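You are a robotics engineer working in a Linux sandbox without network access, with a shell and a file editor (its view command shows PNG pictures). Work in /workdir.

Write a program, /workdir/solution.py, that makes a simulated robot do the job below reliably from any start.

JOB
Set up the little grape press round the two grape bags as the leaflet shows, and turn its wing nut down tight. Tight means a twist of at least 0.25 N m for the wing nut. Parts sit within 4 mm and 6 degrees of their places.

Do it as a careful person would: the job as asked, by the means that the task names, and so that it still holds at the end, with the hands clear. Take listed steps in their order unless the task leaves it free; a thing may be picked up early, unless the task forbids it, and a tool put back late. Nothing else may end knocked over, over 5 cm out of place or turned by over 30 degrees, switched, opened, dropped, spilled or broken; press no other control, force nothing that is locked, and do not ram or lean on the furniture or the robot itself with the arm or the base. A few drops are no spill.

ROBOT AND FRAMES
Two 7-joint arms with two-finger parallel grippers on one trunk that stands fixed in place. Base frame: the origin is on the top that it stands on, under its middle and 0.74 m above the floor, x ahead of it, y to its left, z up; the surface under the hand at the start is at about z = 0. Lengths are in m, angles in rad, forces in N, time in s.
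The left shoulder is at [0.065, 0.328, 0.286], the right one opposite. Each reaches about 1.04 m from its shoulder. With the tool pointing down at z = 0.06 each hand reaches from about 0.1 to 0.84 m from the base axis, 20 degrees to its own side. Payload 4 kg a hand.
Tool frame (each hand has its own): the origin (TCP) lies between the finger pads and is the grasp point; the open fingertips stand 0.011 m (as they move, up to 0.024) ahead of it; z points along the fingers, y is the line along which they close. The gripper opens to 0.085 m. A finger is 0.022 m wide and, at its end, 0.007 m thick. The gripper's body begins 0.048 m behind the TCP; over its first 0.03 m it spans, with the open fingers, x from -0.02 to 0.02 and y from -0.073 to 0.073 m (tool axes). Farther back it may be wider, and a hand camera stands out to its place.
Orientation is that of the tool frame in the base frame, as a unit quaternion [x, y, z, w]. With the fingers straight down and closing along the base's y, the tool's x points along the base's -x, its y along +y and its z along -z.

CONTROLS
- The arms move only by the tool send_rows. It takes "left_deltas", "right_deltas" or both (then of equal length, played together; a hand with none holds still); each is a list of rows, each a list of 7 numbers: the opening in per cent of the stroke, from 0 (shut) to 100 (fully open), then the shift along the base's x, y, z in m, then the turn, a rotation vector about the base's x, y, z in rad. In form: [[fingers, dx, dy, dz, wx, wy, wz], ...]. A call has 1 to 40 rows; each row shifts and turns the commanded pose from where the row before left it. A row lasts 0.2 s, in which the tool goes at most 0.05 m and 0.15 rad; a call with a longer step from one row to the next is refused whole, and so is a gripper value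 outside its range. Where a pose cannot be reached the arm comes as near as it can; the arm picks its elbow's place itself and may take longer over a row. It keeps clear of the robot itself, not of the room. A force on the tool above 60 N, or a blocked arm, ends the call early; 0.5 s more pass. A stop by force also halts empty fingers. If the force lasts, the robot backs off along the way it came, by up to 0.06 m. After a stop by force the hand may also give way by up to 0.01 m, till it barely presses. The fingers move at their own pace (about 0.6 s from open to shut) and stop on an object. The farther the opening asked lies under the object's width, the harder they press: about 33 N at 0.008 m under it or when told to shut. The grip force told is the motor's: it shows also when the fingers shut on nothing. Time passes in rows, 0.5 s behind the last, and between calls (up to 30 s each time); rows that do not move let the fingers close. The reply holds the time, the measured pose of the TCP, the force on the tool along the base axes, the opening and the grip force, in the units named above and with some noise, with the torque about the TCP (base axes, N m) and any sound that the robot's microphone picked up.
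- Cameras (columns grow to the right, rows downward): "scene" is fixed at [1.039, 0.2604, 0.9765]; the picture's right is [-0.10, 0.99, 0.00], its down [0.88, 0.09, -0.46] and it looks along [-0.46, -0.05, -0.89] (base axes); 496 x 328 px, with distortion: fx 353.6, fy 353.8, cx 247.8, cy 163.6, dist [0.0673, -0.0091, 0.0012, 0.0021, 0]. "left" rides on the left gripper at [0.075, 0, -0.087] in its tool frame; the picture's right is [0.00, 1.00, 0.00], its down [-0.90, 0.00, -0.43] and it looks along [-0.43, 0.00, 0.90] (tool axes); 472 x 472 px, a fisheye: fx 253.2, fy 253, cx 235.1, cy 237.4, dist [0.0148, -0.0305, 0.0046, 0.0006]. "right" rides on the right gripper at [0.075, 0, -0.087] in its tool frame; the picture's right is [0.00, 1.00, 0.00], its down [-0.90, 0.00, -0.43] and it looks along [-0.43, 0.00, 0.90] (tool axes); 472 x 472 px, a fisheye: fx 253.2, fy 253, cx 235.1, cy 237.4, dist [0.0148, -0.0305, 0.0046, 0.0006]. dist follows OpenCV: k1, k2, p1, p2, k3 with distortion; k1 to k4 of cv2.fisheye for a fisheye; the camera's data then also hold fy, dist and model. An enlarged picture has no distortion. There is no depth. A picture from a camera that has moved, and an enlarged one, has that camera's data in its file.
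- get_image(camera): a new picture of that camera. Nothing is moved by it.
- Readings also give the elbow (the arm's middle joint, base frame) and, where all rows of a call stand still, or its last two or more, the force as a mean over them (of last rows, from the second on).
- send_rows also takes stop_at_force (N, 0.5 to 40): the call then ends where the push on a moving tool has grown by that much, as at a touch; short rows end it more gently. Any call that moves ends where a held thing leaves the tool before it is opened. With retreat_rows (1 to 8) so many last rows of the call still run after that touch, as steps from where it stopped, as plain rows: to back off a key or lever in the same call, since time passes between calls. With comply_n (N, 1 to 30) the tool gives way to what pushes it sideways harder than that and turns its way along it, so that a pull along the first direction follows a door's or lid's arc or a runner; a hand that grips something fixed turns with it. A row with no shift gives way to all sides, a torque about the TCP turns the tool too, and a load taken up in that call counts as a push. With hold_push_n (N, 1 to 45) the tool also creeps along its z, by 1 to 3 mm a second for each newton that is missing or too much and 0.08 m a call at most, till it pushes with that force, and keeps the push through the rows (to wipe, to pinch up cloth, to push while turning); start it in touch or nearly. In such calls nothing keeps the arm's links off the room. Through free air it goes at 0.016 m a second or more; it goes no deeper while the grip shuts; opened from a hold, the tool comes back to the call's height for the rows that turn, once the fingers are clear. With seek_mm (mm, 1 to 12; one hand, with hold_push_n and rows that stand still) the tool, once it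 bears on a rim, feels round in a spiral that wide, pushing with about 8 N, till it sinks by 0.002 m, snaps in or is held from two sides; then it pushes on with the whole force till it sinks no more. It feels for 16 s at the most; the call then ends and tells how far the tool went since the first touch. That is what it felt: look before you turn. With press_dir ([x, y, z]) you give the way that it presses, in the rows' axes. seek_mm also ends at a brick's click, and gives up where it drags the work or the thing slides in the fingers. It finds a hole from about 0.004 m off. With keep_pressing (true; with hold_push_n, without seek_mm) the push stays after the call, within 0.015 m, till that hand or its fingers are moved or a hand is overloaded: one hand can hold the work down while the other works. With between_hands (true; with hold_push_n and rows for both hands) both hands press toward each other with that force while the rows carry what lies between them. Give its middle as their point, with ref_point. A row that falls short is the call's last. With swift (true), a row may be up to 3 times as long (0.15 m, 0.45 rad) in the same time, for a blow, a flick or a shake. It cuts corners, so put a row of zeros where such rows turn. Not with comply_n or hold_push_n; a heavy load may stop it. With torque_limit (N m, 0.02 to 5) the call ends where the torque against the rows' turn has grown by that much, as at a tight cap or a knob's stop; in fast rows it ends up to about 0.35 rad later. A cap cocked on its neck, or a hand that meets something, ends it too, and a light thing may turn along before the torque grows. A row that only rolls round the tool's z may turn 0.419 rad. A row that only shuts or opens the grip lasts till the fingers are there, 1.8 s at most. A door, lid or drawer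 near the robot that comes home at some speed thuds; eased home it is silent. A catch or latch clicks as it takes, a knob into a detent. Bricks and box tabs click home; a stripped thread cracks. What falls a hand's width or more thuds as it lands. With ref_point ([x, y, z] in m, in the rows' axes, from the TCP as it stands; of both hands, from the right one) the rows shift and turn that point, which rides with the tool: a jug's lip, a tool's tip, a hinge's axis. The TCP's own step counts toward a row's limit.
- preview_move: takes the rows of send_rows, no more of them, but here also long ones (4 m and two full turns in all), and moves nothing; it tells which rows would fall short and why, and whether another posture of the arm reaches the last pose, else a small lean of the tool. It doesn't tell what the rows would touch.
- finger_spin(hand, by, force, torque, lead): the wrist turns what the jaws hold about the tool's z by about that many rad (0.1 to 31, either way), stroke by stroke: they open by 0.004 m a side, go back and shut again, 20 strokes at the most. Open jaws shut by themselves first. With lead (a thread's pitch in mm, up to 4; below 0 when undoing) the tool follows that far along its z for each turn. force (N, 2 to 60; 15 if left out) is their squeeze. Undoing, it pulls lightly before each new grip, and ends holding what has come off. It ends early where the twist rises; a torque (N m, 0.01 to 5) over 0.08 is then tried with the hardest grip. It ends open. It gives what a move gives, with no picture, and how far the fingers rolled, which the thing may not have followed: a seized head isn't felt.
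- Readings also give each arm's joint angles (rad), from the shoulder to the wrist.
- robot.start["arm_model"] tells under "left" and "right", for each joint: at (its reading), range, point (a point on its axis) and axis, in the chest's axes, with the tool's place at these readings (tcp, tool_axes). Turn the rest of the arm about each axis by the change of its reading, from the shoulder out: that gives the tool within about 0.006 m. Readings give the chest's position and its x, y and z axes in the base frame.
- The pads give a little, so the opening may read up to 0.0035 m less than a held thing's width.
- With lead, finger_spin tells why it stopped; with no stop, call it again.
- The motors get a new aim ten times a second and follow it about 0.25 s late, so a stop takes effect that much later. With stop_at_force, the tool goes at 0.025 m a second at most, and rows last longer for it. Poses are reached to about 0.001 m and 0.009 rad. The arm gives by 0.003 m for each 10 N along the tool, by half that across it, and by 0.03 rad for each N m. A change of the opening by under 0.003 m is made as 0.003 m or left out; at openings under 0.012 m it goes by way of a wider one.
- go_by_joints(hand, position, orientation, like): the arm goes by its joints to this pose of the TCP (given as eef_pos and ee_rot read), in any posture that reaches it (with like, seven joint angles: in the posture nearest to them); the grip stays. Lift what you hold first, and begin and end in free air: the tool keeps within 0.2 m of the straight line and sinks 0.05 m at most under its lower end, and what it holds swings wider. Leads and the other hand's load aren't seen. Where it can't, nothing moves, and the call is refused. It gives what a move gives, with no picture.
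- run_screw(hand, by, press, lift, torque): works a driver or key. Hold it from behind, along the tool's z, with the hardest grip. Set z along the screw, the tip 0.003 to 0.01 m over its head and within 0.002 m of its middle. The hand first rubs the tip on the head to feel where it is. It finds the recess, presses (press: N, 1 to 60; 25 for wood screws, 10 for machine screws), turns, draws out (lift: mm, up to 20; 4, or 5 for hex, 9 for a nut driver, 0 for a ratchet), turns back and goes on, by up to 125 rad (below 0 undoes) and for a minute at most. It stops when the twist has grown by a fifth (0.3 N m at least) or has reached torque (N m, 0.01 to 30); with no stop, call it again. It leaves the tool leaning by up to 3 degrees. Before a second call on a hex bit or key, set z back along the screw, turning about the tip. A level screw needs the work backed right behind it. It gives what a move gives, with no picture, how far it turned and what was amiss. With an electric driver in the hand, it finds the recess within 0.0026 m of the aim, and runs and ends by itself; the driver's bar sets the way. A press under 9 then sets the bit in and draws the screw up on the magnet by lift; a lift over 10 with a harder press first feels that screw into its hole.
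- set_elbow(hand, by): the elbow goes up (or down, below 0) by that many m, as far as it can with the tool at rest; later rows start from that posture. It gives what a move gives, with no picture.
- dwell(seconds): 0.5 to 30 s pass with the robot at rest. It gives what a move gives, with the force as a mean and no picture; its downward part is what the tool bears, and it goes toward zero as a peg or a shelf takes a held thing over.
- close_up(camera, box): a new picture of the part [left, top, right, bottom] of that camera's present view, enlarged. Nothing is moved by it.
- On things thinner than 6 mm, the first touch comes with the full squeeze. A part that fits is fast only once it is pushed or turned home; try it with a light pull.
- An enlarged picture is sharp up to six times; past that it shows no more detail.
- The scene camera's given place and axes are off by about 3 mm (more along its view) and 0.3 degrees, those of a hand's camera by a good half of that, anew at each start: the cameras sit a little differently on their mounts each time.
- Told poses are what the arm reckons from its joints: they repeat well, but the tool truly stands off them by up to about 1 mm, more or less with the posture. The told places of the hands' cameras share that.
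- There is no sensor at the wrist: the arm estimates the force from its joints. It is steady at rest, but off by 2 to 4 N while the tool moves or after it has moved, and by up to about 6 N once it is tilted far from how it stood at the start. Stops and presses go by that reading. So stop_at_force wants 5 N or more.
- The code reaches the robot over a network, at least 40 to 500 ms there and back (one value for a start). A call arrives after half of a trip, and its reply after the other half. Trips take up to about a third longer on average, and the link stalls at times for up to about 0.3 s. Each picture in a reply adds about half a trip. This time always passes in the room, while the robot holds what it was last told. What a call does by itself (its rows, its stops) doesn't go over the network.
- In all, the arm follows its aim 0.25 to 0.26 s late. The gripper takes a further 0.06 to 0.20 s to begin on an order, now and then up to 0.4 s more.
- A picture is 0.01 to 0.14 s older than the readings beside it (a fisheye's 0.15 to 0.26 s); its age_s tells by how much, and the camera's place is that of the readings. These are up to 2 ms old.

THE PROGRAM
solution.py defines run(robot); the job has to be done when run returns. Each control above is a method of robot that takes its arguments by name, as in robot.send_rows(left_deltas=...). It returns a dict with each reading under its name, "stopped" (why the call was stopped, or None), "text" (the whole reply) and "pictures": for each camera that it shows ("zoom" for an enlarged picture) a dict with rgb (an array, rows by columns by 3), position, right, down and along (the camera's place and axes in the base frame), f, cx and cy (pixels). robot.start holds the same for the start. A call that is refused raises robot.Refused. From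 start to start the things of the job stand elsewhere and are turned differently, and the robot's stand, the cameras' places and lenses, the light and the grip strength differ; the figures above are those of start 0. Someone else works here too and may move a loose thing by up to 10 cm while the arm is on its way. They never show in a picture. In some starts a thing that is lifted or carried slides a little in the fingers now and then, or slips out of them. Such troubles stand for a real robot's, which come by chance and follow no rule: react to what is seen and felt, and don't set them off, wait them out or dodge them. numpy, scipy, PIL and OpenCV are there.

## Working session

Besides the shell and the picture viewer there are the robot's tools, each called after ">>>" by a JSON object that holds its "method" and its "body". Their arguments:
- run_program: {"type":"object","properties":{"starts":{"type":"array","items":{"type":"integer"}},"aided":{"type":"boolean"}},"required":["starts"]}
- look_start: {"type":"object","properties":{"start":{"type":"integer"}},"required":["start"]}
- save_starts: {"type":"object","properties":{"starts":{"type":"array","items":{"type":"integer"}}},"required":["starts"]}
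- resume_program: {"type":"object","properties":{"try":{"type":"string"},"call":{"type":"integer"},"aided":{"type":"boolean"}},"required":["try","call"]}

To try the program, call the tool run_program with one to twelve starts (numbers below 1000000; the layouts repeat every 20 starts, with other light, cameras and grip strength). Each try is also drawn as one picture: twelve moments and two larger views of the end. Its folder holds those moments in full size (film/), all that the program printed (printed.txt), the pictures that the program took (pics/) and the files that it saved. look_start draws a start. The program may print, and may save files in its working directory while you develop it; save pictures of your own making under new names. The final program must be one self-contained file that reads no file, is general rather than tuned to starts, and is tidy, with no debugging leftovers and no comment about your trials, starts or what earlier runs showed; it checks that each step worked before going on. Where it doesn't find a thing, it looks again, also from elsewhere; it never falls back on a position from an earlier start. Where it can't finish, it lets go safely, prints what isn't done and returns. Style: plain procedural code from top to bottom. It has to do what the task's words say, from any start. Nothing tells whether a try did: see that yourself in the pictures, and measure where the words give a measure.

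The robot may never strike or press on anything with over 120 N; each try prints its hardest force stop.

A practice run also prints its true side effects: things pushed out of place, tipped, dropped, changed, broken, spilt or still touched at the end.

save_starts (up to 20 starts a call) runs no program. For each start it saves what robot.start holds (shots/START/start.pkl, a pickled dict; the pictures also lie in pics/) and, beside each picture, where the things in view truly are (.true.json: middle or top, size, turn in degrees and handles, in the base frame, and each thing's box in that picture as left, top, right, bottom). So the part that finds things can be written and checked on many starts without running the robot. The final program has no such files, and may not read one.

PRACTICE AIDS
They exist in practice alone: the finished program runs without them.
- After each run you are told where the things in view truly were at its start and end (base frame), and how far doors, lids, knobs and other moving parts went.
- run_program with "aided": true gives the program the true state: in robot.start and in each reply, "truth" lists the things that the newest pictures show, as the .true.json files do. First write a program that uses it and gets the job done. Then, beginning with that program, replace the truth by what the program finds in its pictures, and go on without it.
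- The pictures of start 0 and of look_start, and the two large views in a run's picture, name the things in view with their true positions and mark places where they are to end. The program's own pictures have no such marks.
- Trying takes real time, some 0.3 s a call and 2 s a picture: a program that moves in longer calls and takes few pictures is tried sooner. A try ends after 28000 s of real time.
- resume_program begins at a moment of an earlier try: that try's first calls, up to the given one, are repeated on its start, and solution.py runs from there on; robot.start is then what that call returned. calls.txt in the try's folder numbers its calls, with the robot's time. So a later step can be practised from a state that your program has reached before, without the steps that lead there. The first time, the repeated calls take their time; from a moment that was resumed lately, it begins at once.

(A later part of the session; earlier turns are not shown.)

```bash
cd /workdir && cut -c1-230 runs/044_start160/notes.txt | sed -n 1,75p; cat runs/044_start160/printed.txt | head -30
```

```text
[5] joints left [-0.199, -0.01, 0.187, 0.005, 0.012, 0.002, -0.012]
[5] posture [-0.194, -0.006, 0.187, 0.004, 0.01, 0.001, -0.007]
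[7] joints left [-0.067, 0.001, 0.157, 0.003, -0.084, 0.005, 0.051]
[7] posture [-0.07, -0.003, 0.157, 0.005, -0.081, 0.002, 0.053]
[9] joints left [0.001, 0.001, -0.007, -0.004, 0.01, 0.001, 0.002]
[9] posture [0.005, 0.001, -0.007, -0.003, 0.004, 0.002, 0.001]
[11] joints left [0.088, 0.014, -0.183, -0.013, 0.091, 0.012, -0.052]
[11] posture [0.086, 0.01, -0.183, -0.006, 0.094, 0.003, -0.055]
[13] joints left [0.246, -0.001, -0.23, 0.001, -0.009, -0.007, 0.012]
[13] posture [0.245, 0.005, -0.23, -0.007, -0.006, -0.0, 0.014]
[15] joints left [-0.71, -0.018, 0.717, 0.018, 0.002, -0.002, 0.01]
[16] posture [-0.707, -0.02, 0.719, 0.02, 0.003, -0.001, 0.012]
[17] joints right [0.113, -0.0, -0.182, 0.002, 0.058, 0.005, -0.054]
[17] posture [0.113, -0.003, -0.182, 0.007, 0.058, 0.001, -0.053]
[19] joints right [-0.071, 0.007, 0.157, -0.002, -0.084, 0.002, 0.049]
[19] posture [-0.075, 0.006, 0.157, 0.0, -0.08, -0.0, 0.045]
[21] joints right [-0.348, 0.006, 0.326, -0.006, 0.01, -0.002, -0.024]
[21] posture [-0.345, 0.007, 0.326, -0.009, 0.008, -0.001, -0.019]
[23] joints right [-0.012, 0.004, 0.03, -0.006, -0.024, 0.005, 0.009]
[23] posture [-0.013, 0.0, 0.03, 0.0, -0.021, -0.001, 0.008]
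[25] joints right [-0.137, 0.03, 0.379, -0.013, -0.265, 0.021, 0.127]
[25] posture [-0.133, 0.028, 0.379, -0.009, -0.271, 0.016, 0.128]
[27] joints right [-0.237, 0.086, 0.73, -0.015, -0.538, 0.061, 0.244]
[28] posture [-0.04, 0.005, 0.11, -0.005, -0.078, 0.003, 0.036]
[29] calibrate right [((0.95), 737), ((0.94), 761), ((0.94), 773)]
[29]   mount [1.617, 1.827, -2.228] [0.092, -0.105, -0.057] pan [0.415, 0.165] 49.09 [0.043, -0.084, -0.095, -0.108, -0.003, 0.113, 0.066, 0.087, 0.033]
[31] joints right [0.963, -0.034, -0.958, 0.025, -0.021, -0.003, 0.003]
[32] posture [0.96, -0.032, -0.958, 0.023, -0.018, -0.001, 0.003]
[33] joints left [0.204, 0.014, -0.257, -0.008, 0.068, 0.003, -0.076]
[33] posture [0.206, 0.013, -0.257, -0.006, 0.067, 0.0, -0.067]
[35] joints left [-0.011, 0.0, 0.014, 0.001, 0.0, -0.0, 0.005]
[35] posture [-0.008, -0.001, 0.014, 0.003, -0.004, -0.002, 0.008]
[37] joints left [-0.259, -0.003, 0.328, 0.013, -0.077, -0.0, 0.088]
[37] posture [-0.259, 0.0, 0.328, 0.009, -0.078, 0.003, 0.088]
[38] calibrate left [((0.92), 764), ((0.95), 753), ((0.95), 755)]
[38]   mount [-0.173, -0.11, 0.887] [-0.041, -0.035, -0.016] pan [0.415, 0.166] 49.227 [0.03, 0.16, 0.155, 0.131, -0.133, -0.081, -0.16, -0.026, -0.089]
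[38] [('bag', [0.647, 0.177], 140), ('bag', [0.286, -0.071], 128), ('plate', [0.14, 0.166], 0), ('pan', [0.425, 0.158], 49), ('board', [0.707, 0.288], -54), ('board', [0.186, -0.253], -156), ('block', [0.351, -0.002], 156), ('bloc
[38] plan bag left 1.8 [0.647, 0.177, 0.0] 0.062 [-0.179, 0.525, 0.061, 0.0, -0.209, -0.517] False
[39] joints left [0.137, 0.016, -0.232, -0.008, 0.219, -0.004, -0.166]
[39] posture [0.139, 0.016, -0.232, -0.007, 0.214, -0.005, -0.161]
[40] locate bag 1.0 109 2 2.018
[42] locate bag 1.0 108 2 0.267
[45] grip 0.039 35.9 [0.001, 0.004]
[47] load bag 1.0 0 1 [-0.877, 1.518] [-0.619, -0.482, -0.328] [-0.281, -2.111, -0.102] w 0.039
[48] joints left [-0.382, 0.04, 0.562, 0.021, -0.44, -0.048, 0.424]
[48] posture [-0.387, 0.043, 0.562, 0.014, -0.438, -0.037, 0.418]
[50] load bag 0.99 0 30 [9.335, 14.399] [-0.037, 0.845, 16.239] [0.158, -23.159, -1.041] w 0.028
[50] press 0.94 0 [-0.131, -0.196, 0.0] 0.0 0.209
[53] lower [0.542, 0.428, 13.675] stopped in row 5 (left hand): the force  [-1.2, -0.8, -2.1]
[56] load bag 0.98 0 1 [-0.203, 0.658] [-0.005, 0.099, 0.027] [-0.029, -1.178, 0.038] w 0.028
[56] press 0.93 0 [-0.3, -0.417, 0.0] 0.0 -0.381
[59] lower [0.325, 0.234, 13.039] stopped in row 5 (left hand): the force  [0.4, -2.7, -1.9]
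[62] load bag 0.98 0 1 [0.303, 0.458] [0.356, -0.281, 0.285] [0.208, -0.012, 0.141] w 0.028
[62] press 0.95 0 [0.095, 0.437, 0.0] 0.0 0.003
[65] lower [0.167, 0.089, 13.242] stopped in row 5 (left hand): the force  [-2.0, -0.8, 0.2]
[66] TROUBLE the pan does not take the bag, and is looked over  [0.424, 0.101, 0.125]
[68] joints left [-0.242, 0.019, 0.353, 0.011, -0.024, -0.214, -0.06]
[68] posture [-0.246, 0.017, 0.353, 0.008, -0.014, -0.207, -0.073]
[69] load bag 0.98 0 1 [-0.679, 0.779] [-0.34, 0.174, -0.219] [-0.041, -1.003, 0.075] w 0.028
[70] set down [0.428, -0.004, 13.259] stopped in row 9 (left hand): the force 
[71] TROUBLE the bag cannot be set down there  [0.616, 0.207, 0.107]
[73] joints left [-0.37, 0.053, 0.55, 0.015, 1.546, 0.025, -1.706]
[74] posture [-0.184, 0.007, 0.272, 0.009, 0.679, 0.079, -0.754]
[75] load bag 0.97 0 1 [-0.058, 0.986] [0.21, -0.358, 0.201] [0.52, -1.329, 0.322] w 0.028
[76] set down [0.086, 0.188, 13.167] stopped in row 10 (left hand): the force
[80] joints left [-0.035, 0.0, 0.185, 0.005, -0.155, 0.002, 0.045]
[80] posture [-0.039, -0.003, 0.185, 0.009, -0.149, 0.001, 0.046]
[82] joints left [-0.088, 0.008, 0.419, 0.001, -0.346, 0.027, 0.104]
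[82] posture [-0.088, 0.002, 0.419, 0.014, -0.345, 0.017, 0.1]
[85] joints left [0.021, 0.005, -0.096, -0.007, 0.082, 0.004, -0.022]
[85] posture [0.022, 0.003, -0.096, -0.004, 0.08, 0.002, -0.021]
[86] SEARCH bag 0.94 [0.702, 0.576, 0.024] 0 [([0.287, -0.071, 0.025], 128.0, 0), ([0.702, 0.575, 0.025], -132.0, 0)]
[87] joints left [-0.017, -0.0, 0.024, -0.001, -0.003, 0.001, 0.003]
[87] posture [-0.015, -0.002, 0.024, 0.002, -0.007, -0.003, 0.011]
[89] joints left [-0.24, -0.003, 0.311, 0.015, -0.079, -0.004, 0.094]
Trouble: the pan does not take the bag, and is looked over
Trouble: the bag cannot be set down there
Trouble: the pan does not take the half, and is looked over
Trouble: the pan does not take the half, and is looked over
Trouble: the pan does not take the half, and is looked over
Trouble: the pan does not take the bag, and is looked over
Trouble: the bag cannot be set down there
Trouble: the pan does not take the half, and is looked over
Trouble: stopped in row 10 (left hand): the held thing left the tool; the commanded pose is now the measured one
The press is set up and its wing nut is tight.
```

```bash
cd /workdir && cat src/hh_search.py src/h_look.py
```

```text
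# ---------------------------------------------------------------- searching for a part that has fallen

SEARCH_RADIUS = 0.15
# how many turns about its length leave a part as it was
LIKE_ROLLS = {"block": 4, "bag": 2}


def unexplained(view, known):
    """A mask of a view without the edges of the known things."""
    mask = np.ones(view["rgb"].shape[:2], np.uint8)
    for shape, T, _ in known:
        index = seen_edges(view, shape, T, [other for other in known if other[1] is not T])
        points, runs = apply(T, shape["points"][index]), 0.0016 * shape["runs"][index] @ T[:3, :3].T
        if len(index):
            strokes = np.stack([project(view, points - runs), project(view, points + runs)], 1)
            cv2.polylines(mask, np.int32(np.rint(strokes)), False, 0, 4)
    return mask


def clues(view, kind, known, blur):
    """Maps of a view: where it shows a kind's colours, and edges of eight directions that no known thing explains."""
    rows, cols = np.indices(view["rgb"].shape[:2])
    rays = np.dstack([(cols - view["cx"]) / view["f"], (rows - view["cy"]) / view["f"], np.ones(rows.shape)])
    own = np.isin(colours_at(view, apply(view["pose"], rays)), [CODES[name] for name in LOOKS[kind]])
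    image = cv2.GaussianBlur(view["rgb"].astype(np.float32), (0, 0), 1.0)
    brightness = image.mean(2, keepdims=True) + 25
    down, right = (2 * change @ CONTRAST / brightness for change in np.gradient(image, axis=(0, 1)))
    width = 0.6 * blur * view["f"] / view["pose"][2, 3]
    disc = cv2.getStructuringElement(cv2.MORPH_ELLIPSE, (2 * int(width) + 1,) * 2)
    bearings = np.arange(8) * np.pi / 8
    strength = np.array([np.linalg.norm(np.cos(a) * down - np.sin(a) * right, axis=2) for a in bearings])
    strength = np.maximum(strength - np.roll(strength, 4, 0) * 2, 0) * unexplained(view, known)
    edges = [cv2.GaussianBlur(cv2.dilate(np.float32(s ** 2 / (s ** 2 + 0.07 ** 2)), disc), (0, 0), width)
             for s in strength]
    return {"view": view, "colour": cv2.GaussianBlur(np.float32(own), (0, 0), width / 1.2), "edges": np.array(edges)}


def pixels_in(view, poses, points):
    """The columns and rows at which an enlarged view shows the points of a model in each of the poses."""
    seen = riding(np.float32(inv(view["pose"]) @ poses), np.float32(points))
    return seen[..., :2] * (view["f"] / np.maximum(seen[..., 2:], 0.01)) + np.float32([view["cx"], view["cy"]])


def looked_up(maps, pixels, *layer):
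    cols, rows = np.moveaxis(np.clip(np.rint(pixels), 0, np.array(maps.shape[:-3:-1]) - 1).astype(int), -1, 0)
    return maps[(*layer, rows, cols)]


def colour_match(shape, poses, all_clues):
    points = np.array([0.7 * corner + 0.3 * piece["middle"] for piece in shape["pieces"]
                       if piece["solid"] and piece["colour"] != "pale" for corner in piece["corners"]])
    points = points[np.linspace(0, len(points) - 1, min(20, len(points))).astype(int)]
    return np.mean([looked_up(c["colour"], pixels_in(c["view"], poses, points)).mean(1) for c in all_clues], 0)


def edge_match(shape, poses, all_clues):
    """For each pose, how well the model's outline and creases lie on unexplained edges."""
    some = np.linspace(0, len(shape["points"]) - 1, 240).astype(int)
    points, faces, total = shape["points"][some], shape["faces"][some], 0
    for c in all_clues:
        eyes = np.einsum("pji,pj->pi", poses[:, :3, :3], c["view"]["pose"][:3, 3] - poses[:, :3, 3])
        front, back = (eyes @ faces[:, k].T > (faces[:, k] * points).sum(1) for k in (0, 1))
        shown = (front != back) | (shape["crease"][some] & front)
        pixels = pixels_in(c["view"], poses, points)
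        along = pixels_in(c["view"], poses, points + 0.002 * shape["runs"][some]) - pixels
        weight = shown * np.hypot(along[..., 0], along[..., 1])
        layer = np.rint(np.arctan2(along[..., 1], along[..., 0]) * 8 / np.pi).astype(int) % 8
        total += (looked_up(c["edges"], pixels, layer) * weight).sum(1) / (weight.sum(1) + 1e-6)
    return total / len(all_clues)


def landings(shape, R, spots, ground):
    """The poses in which a model, turned so, comes down on the relief with its middle over each spot.

    Pins that stand upright may go into holes."""
    bears = np.array([piece["colour"] != "pale" or R[2, 2] < 0.97 for piece in shape["pieces"]])
    corners = np.concatenate([piece["corners"] for piece in itertools.compress(shape["pieces"], bears)])
    edges = shape["points"][bears[shape["owner"]]]
    points = (np.r_[corners[::len(corners) // 80 + 1], edges[::len(edges) // 120 + 1]] - shape["middle"]) @ R.T
    heights = (heights_under(ground, spots[:, None] + points[:, :2], 0) - points[:, 2]).max(1)
    heights = np.maximum(heights, ((shape["middle"] - shape["corners"]) @ R[2]).max())
    poses = np.tile(pose(R=R), (len(spots), 1, 1))
    poses[:, :3, 3] = np.c_[spots, heights] - R @ shape["middle"]
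    return poses


def leaders(shape, poses, scores, count):
    """The best poses that are not alike."""
    marks = riding(poses, shape["middle"] + shape["radius"] * np.r_[np.eye(3), -np.eye(3)]).reshape(len(poses), -1)
    order, chosen = np.argsort(-scores)[:4000], []
    while len(order) and len(chosen) < count:
        chosen.append(order[0])
        order = order[np.abs(marks[order] - marks[order[0]]).max(1) > 0.25 * shape["radius"]]
    return poses[chosen]


def attitudes(kind, all_of_them):
    """Turns in which a part may lie: those in which it rests on level ground, or all."""
    tips = [np.zeros(3), *TOPPLED.get(kind, ())]
    if all_of_them:
        tilts = np.arange(0.28, np.pi / min(2, LIKE_ROLLS.get(kind, 1)), 0.28)
        tips = [tilt * np.array([np.cos(a), np.sin(a), 0])
                for tilt in tilts for a in np.arange(0, 2 * np.pi / LIKE_TURNS[kind], 0.28 / np.sin(tilt))]
    yaws = np.linspace(0, 2 * np.pi, 24 if all_of_them else 48, endpoint=False)
    return [turn(yaw * UP) @ turn(tip) for tip in tips for yaw in yaws]


def righted(kind, T):
    """Of the poses in which a part looks the same, the most upright."""
    middle, count = SHAPES[kind]["middle"], LIKE_ROLLS.get(kind, 1)
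    return max((T @ twisted(np.eye(4), np.array([0, 0, 0, 2 * np.pi * k / count, 0, 0]), middle) for k in range(count)),
               key=lambda option: option[2, 2])


def search_views(views, kind, centre, others, places):
    """The pose of a part that lies in one of the places, or anyhow near the centre, and how sure it is."""
    shape, known, random = SHAPES[kind], solids(others, 0.0005), np.random.default_rng(0)
    ground, size = relief(others, centre, 0.3, 0.0015), shape["radius"]
    coarse, fine = ([clues(view, kind, known, blur) for view in views] for blur in (0.002 + 0.04 * size, 0.0017))
    step = 0.003 + 0.05 * size
    spots = np.mgrid[-SEARCH_RADIUS:SEARCH_RADIUS:step, -SEARCH_RADIUS:SEARCH_RADIUS:step].reshape(2, -1).T
    spots, best = centre[:2] + spots[np.hypot(*spots.T) < SEARCH_RADIUS], (0.0, np.eye(4))

    def rated(poses, all_clues):
        return edge_match(shape, poses, all_clues) + 0.6 * colour_match(shape, poses, all_clues)

    for all_of_them in (False,) if kind == "pan" else (False, True):
        poses = []
        for R in attitudes(kind, all_of_them):
            options = landings(shape, R, spots, ground)
            colour = colour_match(shape, options, coarse)
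            options = options[colour >= max(0.8 * colour.max(), np.sort(colour)[-300])]
            poses += list(options[np.argsort(-rated(options, coarse))[:2]])
        poses = leaders(shape, np.array(poses), rated(np.array(poses), coarse), 40)
        scales = np.outer(np.linspace(0, 1, 150) ** 0.3, np.repeat([0.6 * step, 0.11], 3))
        for spread, count in ((1, 40), (0.7, 30), (0.5, 20), (0.35, 12), (0.25, 8)):
            all_clues = coarse if spread > 0.5 else fine
            for k, T in enumerate(poses):
                twists = spread * scales * random.normal(size=scales.shape)
                options = np.array([twisted(T, twist, apply(T, shape["middle"])) for twist in twists])
                poses[k] = options[rated(options, all_clues).argmax()]
            poses = leaders(shape, poses, rated(poses, all_clues), count)
        for T in [*poses, *places]:
            T, share, count = fit(views, shape, T, freedom((0.003, 0.003, 0.004), (5, 5, 5)), known)
            sure = min(1, count / 100) * (0.6 * share + 0.25 * rated(T[None], fine)[0])
            if "GUESS" in globals(): note("guess", round(share, 2), count, round(sure, 2), edge_match(shape, T[None], fine), colour_match(shape, T[None], fine), apply(T, shape["middle"]), round(np.degrees(np.arccos(righted(kind, T)[2, 2]))))
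            best = max(best, (sure, righted(kind, T)), key=lambda result: result[0])
        if best[0] > 0.8:
            break
    return best[1], best[0]


def views_round(world, point):
    """Up to three enlarged views of what lies round a point, from different sides."""
    views = []
    hands = sorted(HANDS, key=lambda hand: abs(np.linalg.norm((point - SHOULDERS[hand])[:2]) - 0.4))
    for hand, roll in itertools.product(hands, (0, 1.9, -1.9)):
        if len(views) < 3 and succeeds(world, 1, hover_over, hand, point, roll):
            views.append(look(world, hand, point + np.c_[circle(0.16), np.full(24, 0.05)]))
    return views


def search_for(world, thing):
    """Looks closely for a thing that is not where it should be. Returns the views if it is found."""
    kind, middle = thing["kind"], middle_of(thing)
    others = [t for t in world["things"]
              if t is not thing and not t.get("lost") and not (kind == "pan" and "step" in t)]
    places = [the_pan(world)["pose"] @ place for step in open_steps(world)[:1] if STEPS[step][0] == kind
              for _, place in free_places(world, step)]
    for _ in range(2):
        point = middle * (1, 1, 0)
        views = views_round(world, point)
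        T, sure = search_views(views, kind, point, others, places) if views else (thing["pose"], 0)
        middle = apply(T, SHAPES[kind]["middle"])
        note("SEARCH", kind, round(sure, 2), middle, round(np.degrees(np.arccos(min(1, T[2, 2])))), [(t["centre"], t["yaw"], t.get("tilt")) for t in DEV.get("truth", []) if kind in t["name"]])
        if not 0.5 < sure < 0.8 or np.linalg.norm((middle - point)[:2]) < 0.08:
            break
    if sure < 0.58:
        return None
    level = flat(*middle[:2], 0, yaw_of(T)) @ shifted(UPRIGHT[kind][0], -SHAPES[kind]["middle"] * (1, 1, 0))
    landed = landings(SHAPES[kind], T[:3, :3], middle[None, :2], relief(others, point, 0.3, 0.0015))[0]
    T = landed if gap(T, landed)[0] < 0.006 else T
    astray = kind != "pan" and (gap(T, level)[0] > 0.003 or gap(T, level)[1] > 0.1)
    if kind == "pan":
        move_press(world, level)
    thing.update(pose=T if astray else level, astray=astray, lost=False)
    return views


# ---------------------------------------------------------------- looking

CAMERA = pose((0.075, 0, -0.087), np.array([[0, 1, 0], [-0.903, 0, -0.43], [-0.43, 0, 0.903]]).T)
COUNTS = {"pan": 1, "holder": 1, "bag": 2, "half": 2, "staple": 2, "board": 2, "block": 4, "plate": 1, "nut": 1}
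UPRIGHT = {kind: [flat(0, 0, 0.004 * (kind == "staple"))] for kind in COUNTS}
# hand, bearing, reach and roll of the views from which the table is searched
OVERVIEWS = ((("left", 1.1, 0.3, 0), ("left", 0.9, 0.52, 0), ("left", 0.2, 0.56, 0), ("left", -0.5, 0.52, 0),
              ("left", -0.6, 0.3, 0), ("right", -0.5, 0.45, 0), ("right", 0.5, 0.52, 0), ("right", 0.9, 0.3, 0)),
             (("right", 0.2, 0.3, 1.5), ("right", 1.0, 0.5, -1.5), ("right", -0.6, 0.3, -1.5),
              ("left", -0.9, 0.42, 1.5), ("left", -0.2, 0.4, -1.5), ("left", 0.5, 0.4, 1.5), ("left", 1.2, 0.42, -1.5)))


def solids(things, growth=0.0):
    return [(SHAPES[thing["kind"]], thing["pose"], growth) for thing in things]


def the_press(world):
    """The pan and the parts that are in their places."""
    return [thing for thing in world["things"] if thing["kind"] == "pan" or "step" in thing]


def lose(thing, how):
    """Notes that a thing has to be searched for, and breaks off what was being done."""
    thing["lost"] = True
    raise RuntimeError("the %s %s" % (thing["kind"], how))


def look(world, hand, points=None):
    """A picture from a hand's camera; with points, the part of it round them, enlarged."""
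    robot = world["robot"]
    if points is None:
        picture = robot.get_image(camera=hand)["pictures"][hand]
    else:
        lens = dict(robot.start["pictures"][hand], pose=tool(world, hand) @ CAMERA @ world["mounts"][hand])
        pixels, limit = project(lens, points), np.array(lens["rgb"].shape[1::-1])
        half = np.clip(np.ptp(pixels, axis=0).max() / 2 + 12, 40, 170)
        centre = np.clip((pixels.min(0) + pixels.max(0)) / 2, half + 30, limit - half - 30)
        box = [int(v) for v in (*centre - half, *centre + half)]
        picture = robot.close_up(camera=hand, box=box)["pictures"]["zoom"]
    axes = Rotation.from_matrix(np.stack([picture["right"], picture["down"], picture["along"]], 1)).as_matrix()
    told = pose(picture["position"], axes)
    own_body = [(SHAPES["robot"], np.eye(4), 0), (gripper(jaw_width(world, hand)), tool(world, hand), 0.0015)]
    return dict(picture, hand=hand, told=told, pose=told @ world["mounts"][hand], blockers=own_body)


def outline_of(thing):
    return apply(thing["pose"], SHAPES[thing["kind"]]["corners"])


def refit(world, views, thing, spans, starts=None, **options):
    """Fits a thing to the views, with the others in the way, from its pose or from the best of several starts."""
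    near = solids([t for t in world["things"] if t is not thing and distance(t, thing) < 0.35], 0.0005)
    fits = [fit(views, SHAPES[thing["kind"]], T, spans, near, **options) for T in starts or [thing["pose"]]]
    return max(fits, key=lambda result: result[1] * min(result[2], 40))


def pin_down(world, view, thing, spans, guesses):
    """Fits a thing from round each guess. Colour tells like edges apart, and a pose near the first guess is liked."""
    def merit(result):
        T, share, count = result
        return (count > 20) * share + 0.5 * colour_share(view, thing["kind"], T) - min(0.1, 25 * gap(T, guesses[0])[0])

    starts = [shifted(T, (x, y, 0)) for T in guesses for x, y in ((0, 0), *circle(0.004, 4))]
    return max((refit(world, [view], thing, spans, [T]) for T in starts), key=merit)


def choose(found, counts):
    """The likeliest things, so many of each kind; what several views agree on counts more."""
    def agree(a, b):
        turned = abs(wrap(yaw_of(a["pose"]) - yaw_of(b["pose"]), 2 * np.pi / LIKE_TURNS.get(a["kind"], 1)))
        return a["kind"] == b["kind"] and distance(a, b) < 0.02 and turned < 0.25

    def clash(a, b):
        return {a["kind"], b["kind"]} != {"staple", "holder"} and distance(a, b) < (
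            0.1 if "pan" in (a["kind"], b["kind"]) else 0.03)

    chosen = []
    for thing in sorted(found, key=lambda a: -a["score"] - 0.05 * min(3, sum(agree(a, b) for b in found))):
        likely = thing["score"] > (0.4 if thing["lost"] else 0.55)
        wanted = sum(t["kind"] == thing["kind"] for t in chosen) < counts[thing["kind"]]
        if likely and wanted and not any(clash(thing, t) for t in chosen):
            chosen.append(thing)
    return chosen


def missing(world):
    """How many things of each kind are not known."""
    counts = {kind: count - sum(t["kind"] == kind for t in world["things"]) for kind, count in COUNTS.items()}
    return {kind: count for kind, count in counts.items() if count > 0}


def survey(world):
    """Looks over the whole table from above for the things that are not known."""
    counts, views, found = missing(world), [], []
    wanted = {kind: UPRIGHT[kind] + toppled(kind) * (kind in world["fallen"]) for kind in counts}
    colours = {"print", *(LOOKS[kind][0] for kind in counts)}
    decoys = [t for t in world["things"] if colours & {piece["colour"] for piece in SHAPES[t["kind"]]["pieces"]}]
    for overviews in OVERVIEWS:
        for hand, bearing, reach, roll in overviews:
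            travel(world, hand, poses_of(hand, np.array([bearing, reach, 0.42, 0, 0, roll]))[0])
            views.append(look(world, hand))
            world["bare"] |= table_seen(views[-1])
            found += [dict(thing, view=views[-1], lost=thing["kind"] in world["fallen"]) for thing in
                      find_things(views[-1], wanted, tool(world, hand)[:3, 3], 0.45, 0.0025, solids(decoys, 0.004))]
        if sum(thing["score"] > 0.68 for thing in choose(found, counts)) == sum(counts.values()):
            break
    world["things"] += choose(found, {kind: count + 2 * (kind in world["fallen"]) for kind, count in counts.items()})
    if not any(thing["kind"] == "leaflet" for thing in world["things"]):
        world["things"].append(find_leaflet(views, world["bare"]))


def sharpen(world):
    """Fits each newly found thing to the view that it was found in."""
    for thing in world["things"]:
        view = thing.pop("view", None)
        if view and thing["kind"] != "pan":
            view["pose"] = view["told"] @ world["mounts"][view["hand"]]
            T, share, _ = refit(world, [view], thing, freedom((0.008, 0.008, 0), (0, 0, 9)))
            if share > 0.5:
                thing["pose"] = T


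def calibrate(world, hand):
    """Finds how a hand's camera truly sits, and where the pan is, from three views of the pan."""
    pan, shape, views = the_pan(world), SHAPES["pan"], []
    for roll in (-1.9, 0, 1.9):
        hover_over(world, hand, pan["pose"][:3, 3], roll)
        views.append(look(world, hand, apply(pan["pose"], np.c_[circle(0.125), np.full(24, 0.05)])))
    spans = freedom((0.008, 0.008, 0.005), (0.3, 0.3, 6))
    for yaws in ((0,), np.radians(np.arange(0, 360, 10))):
        rough = refit(world, views[1:2], pan, spans, [pan["pose"] @ flat(0, 0, 0, yaw) for yaw in yaws])[0]
        starts = [flat(*rough[:2, 3] + by, z, yaw_of(rough))
                  for by in circle(0.003, 3) for z in np.linspace(-0.015, 0.015, 7)]
        fits = [refit(world, [view], pan, spans, starts) for view in views]
        if np.mean([share for _, share, _ in fits]) > 0.8:
            break
    expect(min(share for _, share, _ in fits) < 0.6 and "the pan is not seen clearly")
    note("calibrate", hand, [(round(f[1], 2), f[2]) for f in fits])
    first = flat(*fits[1][0][:2, 3], 0, yaw_of(fits[1][0]))
    normal = np.diag(np.repeat([0.003, 0.003, 0.1, 0.0004, 0.0004, 0.0004], 3) ** -2.0)
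    right = np.zeros(18)
    for n, (view, (T, _, _)) in enumerate(zip(views, fits)):
        profile = edge_profiles(view, shape, T, 0.002)
        rest, weight = pull(profile, np.zeros(len(profile["index"])), 1.5)
        rest += ((profile["points"] - apply(first, shape["points"][profile["index"]])) * profile["slope"]).sum(1)
        own, axes = -twist_slope(profile, view["pose"][:3, 3]), view["pose"][:3, :3]
        slope = np.c_[own[:, :3] @ axes, own[:, 3:] @ axes, twist_slope(profile, first[:3, 3])[:, [0, 1, 5]],
                      np.kron(np.eye(3)[n], own[:, :3])]
        normal += slope.T @ (weight[:, None] * slope) / 4
        right += slope.T @ (weight * rest) / 4
    x = np.linalg.solve(normal, right)
    world["mounts"][hand] = world["mounts"][hand] @ pose(x[:3], turn(x[3:6]))
    pan["pose"] = twisted(first, np.array([x[6], x[7], 0, 0, 0, x[8]]), first[:3, 3])
    note("  mount", x[:3] * 1000, np.degrees(x[3:6]), "pan", pan["pose"][:2, 3], np.degrees(yaw_of(pan["pose"])), x[9:] * 1000)


def locate(world, hand, thing):
    """Brings a loose thing's pose up to date from the hand's camera. Returns whether it was seen."""
    view, kind, guesses = look(world, hand), thing["kind"], [thing["pose"]]
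    if thing.get("astray"):
        spans = freedom((0.003, 0.003, 0.003), (3, 3, 5))
    else:
        spans = freedom((0.003, 0.003, 0), (0, 0, 8))
        blockers = solids([t for t in world["things"] if t is not thing and t["kind"] != "holder"])
        found = find_things(view, {kind: UPRIGHT[kind]}, middle_of(thing), 0.22, 0.002, blockers)
        guesses += [t["pose"] for t in found if t["score"] > 0.5]
    T, share, count = pin_down(world, view, thing, spans, guesses)
    note("locate", kind, round(share, 2), count, len(guesses), 1000 * gap(T, thing["pose"])[0])
    if share < 0.6 or count <= 20:
        return False
    thing["pose"] = min(alike(kind, T), key=lambda option: gap(option, thing["pose"])[1])
    return True


def hover_over(world, hand, point, roll):
    """Takes the hand to where its camera looks down on a point, clear of the robot's posts and of all things."""
    spots = np.concatenate([circle(radius, 24, point[:2]) for radius in np.arange(0, 0.3, 0.015)])
    point = np.r_[spots[np.argmax((from_posts(spots) > 0.2) & (spots[:, 0] > min(0.06, point[0] - 1e-6)))], 0]
    bearing, reach = stances_of(hand, pose(point, DOWN))[0, :2]
    stance = np.array([bearing, min(reach, 0.65), 0.3, 0, 0, roll])
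    poses = poses_of(hand, raised(np.tile(stance, (5, 1)), np.linspace(0.3, 0.46, 5)))
    room = headroom(whole_relief(world["things"]), riding(poses, skin(gripper(STROKE))[::3]), 0.024)
    travel(world, hand, poses[np.argmax(np.minimum(room, 0.02))])


def look_for(world, hand, thing):
    """Looks from higher up, and from several sides, for a thing that is not where it was."""
    for roll in () if thing.get("astray") else (0, 1.8, -1.8):
        hover_over(world, hand, middle_of(thing), roll)
        if locate(world, hand, thing):
            return
    lose(thing, "is not where it was")


def sight_load(world, hand, views):
    """Finds how the load sits between the fingers. Returns whether it is seen there."""
    load, T = world["load"], tool(world, hand)
    expect(not holds(world, hand) and "the %s has left the fingers" % load["kind"])
    shape, before, pads = SHAPES[load["kind"]], T @ load["held"], apply(T, 0.015 * UP)
    spans = freedom((0.006, 0.0015, 0.006), (2.5, 8, 2.5), T[:3, :3])
    slides = list(itertools.product((0, -0.01, 0.01), (0,), (0, 0.01), (0,), (0, -0.25, 0.25, -0.5, 0.5), (0,)))
    for some in (slides[:1], slides):
        starts = [twisted(before, (np.reshape(slide, (2, 3)) @ T[:3, :3].T).ravel(), pads) for slide in some]
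        found, share, _ = max((fit(views, shape, start, spans, about=pads) for start in starts),
                              key=lambda result: result[1] * min(result[2], 100))
        if share > 0.75:
            break
    # One picture tells depth poorly: the first after the grip shows by how much, and only a clear slide changes it.
    sight = T[:3, :3] @ turn((0, -0.63, 0))
    across, _, depth = (apply(found @ inv(before), pads) - pads) @ sight
    swung = gap(found, before)[1] > 0.15
    if load["depth_error"] is None:
        load["depth_error"] = 0.0015 if swung or abs(across) > 0.002 else np.clip(depth, -0.002, 0.006)
    slid = swung or abs(across) > 0.0015 or abs(depth - load["depth_error"]) > 0.004
    found = fit(views, shape, shifted(found, -(load["depth_error"] if slid else depth) * sight[:, 2]),
                freedom((0.0015, 0.0015, 0.0004), (2.5, 3, 2.5), sight), about=pads, search=False)[0]
    note("load", load["kind"], round(share, 2), 0, len(some), np.array([across, depth]) * 1000, (apply(inv(T) @ found @ inv(load["held"]), (0, 0, 0.015)) - (0, 0, 0.015)) * 1000, np.degrees(rotvec((inv(T) @ found @ inv(load["held"]))[:3, :3])), "w", jaw_width(world, hand))
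    seen = share > (0.65 if swung else 0.5)
    if seen:
        load["pose"], load["held"] = found, inv(T) @ found
    return seen


def joined(things, frame):
    """One model of several things, in the given frame."""
    pieces = []
    for thing in things:
        T = inv(frame) @ thing["pose"]
        for piece in SHAPES[thing["kind"]]["pieces"]:
            lines, normals = piece["lines"] @ T[:3, :3].T, piece["normals"] @ T[:3, :3].T
            lines[:, :2] += T[:3, 3]
            pieces.append(dict(piece, lines=lines, normals=normals, offsets=piece["offsets"] + normals @ T[:3, 3],
                               corners=apply(T, piece["corners"]), middle=apply(T, piece["middle"])))
    return model(pieces)


def move_press(world, T):
    """Notes a new pose of the pan, and of all that stands in it."""
    pan, level = the_pan(world), flat(*T[:2, 3], 0, yaw_of(T))
    for thing in (t for t in world["things"] if "step" in t):
        thing["pose"] = level @ inv(pan["pose"]) @ thing["pose"]
    pan["pose"] = level


def sight_press(world, views):
    """Brings the pose of the press up to date, as this camera sees it."""
    before = the_pan(world)["pose"]
    marks = [thing for thing in the_press(world) if thing["kind"] in ("pan", "half")]
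    others = [t for t in world["things"] if not any(t is mark for mark in marks)]
    spans = freedom((0.003, 0.003, 0), (0, 0, 1.5))
    T, share, _ = fit(views, joined(marks, before), before, spans, solids(others, 0.001))
    note("press", round(share, 2), 0, (T[:3, 3] - before[:3, 3]) * 1000, T[2, 3] * 1000, np.degrees(wrap(yaw_of(T) - yaw_of(before))))
    if share < 0.5:
        lose(the_pan(world), "is not where it was")
    move_press(world, T)
```

```bash
cd /workdir && cat showview.py && ls runs/044_start160 | head -30 && sed -n 44,70p runs/044_start160/calls.txt | cut -c1-200; cat src/x_dev.py
```

```text
from dev import *
load('a_geom','b_shapes','c_fit'); globals().update(G)
def getview(run,n):
    d=pickle.load(open(f'runs/{run}/view{n:04d}.pkl','rb'));v=d['view'];v['rgb']=cv2.imread(f'runs/{run}/view{n:04d}.png')[...,::-1].copy()
    v['blockers']=[(gripper(d['width']),d['tool'],.0015)] if d['tool'] is not None else []
    return v,d
if __name__=='__main__':
    run=sys.argv[1];ims=[]
    for n in sys.argv[2:]:
        raw=n.endswith('r');v,d=getview(run,int(n.rstrip('r')))
        items=[(SHAPES[t['kind']],t['pose']) for t in d['things'] if t['kind']!='leaflet']
        im=cv2.resize(v['rgb'],None,fx=1.4,fy=1.4,interpolation=cv2.INTER_CUBIC)
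        for k,(m,T) in enumerate([] if raw else items):
            i=seen_edges(v,m,T,[(a,b,0) for j,(a,b) in enumerate(items) if j!=k])
            for p in (project(v,apply(T,m['points'][i])) if len(i) else []): cv2.circle(im,tuple(int(((c+.5)*1.4-.5)*16) for c in p),13,[(0,255,0),(255,255,0),(0,255,255)][k%3],-1,cv2.LINE_AA,4)
        cv2.putText(im,n,(5,20),0,.7,(255,255,255),2);ims.append(im)
    sheet(ims,min(3,len(ims)),'a.png')
calls.txt
film
film.png
notes.txt
pics
printed.txt
solution.py
view0006.pkl
view0006.png
view0008.pkl
view0008.png
view0010.pkl
view0010.png
view0012.pkl
view0012.png
view0014.pkl
view0014.png
view0018.pkl
view0018.png
view0020.pkl
view0020.png
view0022.pkl
view0022.png
view0024.pkl
view0024.png
view0026.pkl
view0026.png
view0029.pkl
view0029.png
view0034.pkl
44 132.9 s send_rows
45 134.5 s send_rows
46 136.2 s send_rows
47 136.3 s close_up
48 144.4 s send_rows
49 144.4 s get_image
50 144.6 s close_up
51 151.5 s send_rows
52 152.5 s send_rows
53 154.0 s send_rows
54 156.4 s send_rows
55 156.4 s get_image
56 156.5 s close_up
57 158.3 s send_rows
58 159.2 s send_rows
59 160.9 s send_rows
60 163.3 s send_rows
61 163.3 s get_image
62 163.4 s close_up
63 165.2 s send_rows
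64 166.1 s send_rows
65 167.8 s send_rows
66 170.1 s send_rows
67 171.5 s dwell
68 178.5 s send_rows
69 178.6 s close_up
70 181.1 s send_rows


import pickle, time, os, json
np.set_printoptions(precision=2, suppress=True, linewidth=200)
DEV = {"calls": 0}


def _word(w):
    try:
        if isinstance(w, (np.ndarray, float, tuple)):
            return np.round(w, 3).tolist()
    except Exception:
        pass
    return str(w).replace("np.float64", "")


def note(*words):
    with open("notes.txt", "a") as f:
        print("[%d]" % DEV["calls"], *map(_word, words), file=f)


class Counting:
    def __init__(self, robot):
        self._r = robot
    def __getattr__(self, name):
        value = getattr(self._r, name)
        if name in ("start", "Refused"):
            return DEV.get("start", value) if name == "start" else value
        def call(**kw):
            DEV["calls"] += 1
            reply = value(**kw)
            if "truth" in reply:
                DEV["truth"] = reply["truth"]
            if "sound" in reply["text"] or "heard" in reply["text"]:
                note("SOUND", [l for l in reply["text"].split("\n") if "sound" in l or "heard" in l])
            return reply
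        return call


_look = look
def look(world, camera, points=None):
    view = _look(world, camera, points)
    keep = {k: v for k, v in view.items() if k not in ("blockers", "rgb")}
    cv2.imwrite("view%04d.png" % DEV["calls"], view["rgb"][..., ::-1])
    pickle.dump({"view": keep, "things": [{k: v for k, v in t.items() if k != "view"} for t in world["things"]],
                 "load": [t is world["load"] for t in world["things"]], "truth": DEV.get("truth"),
                 "tool": tool(world, camera) if camera in HANDS else None, "width": jaw_width(world, camera) if camera in HANDS else None},
                open("view%04d.pkl" % DEV["calls"], "wb"))
    return view


_release = release
def release(world, hand, retreat=()):
    if len(retreat) and np.abs(retreat[0]).max() > 0 and "STEPWISE" in globals():
        def show(tag):
            r = world["robot"].get_image(camera=hand)
            b = min(r["truth"], key=lambda t: np.linalg.norm(np.array(t["centre"]) - tool(world, hand)[:3, 3]))
            note("CHAOS step", tag, b["centre"], b.get("tilt"), tool(world, hand)[:3, 3], jaw_width(world, hand))
        show("held"); load = world["load"]
        set_jaws(world, hand, max(jaw_width(world, hand), load["width"]) + RELEASE); show("open")
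        world["load"] = None
        for shift in retreat:
            feel(world, hand, [shifted(tool(world, hand), shift)], 10); show("moved")
        return expect(glide(world, hand, above(hand, tool(world, hand), 0.08)))
    _release(world, hand, retreat)


_run = run
def run(robot):
    try:
        _run(Counting(robot))
    except Exception:
        import traceback
        note("CRASH", traceback.format_exc())
        print("CRASH", traceback.format_exc()[-300:])
```

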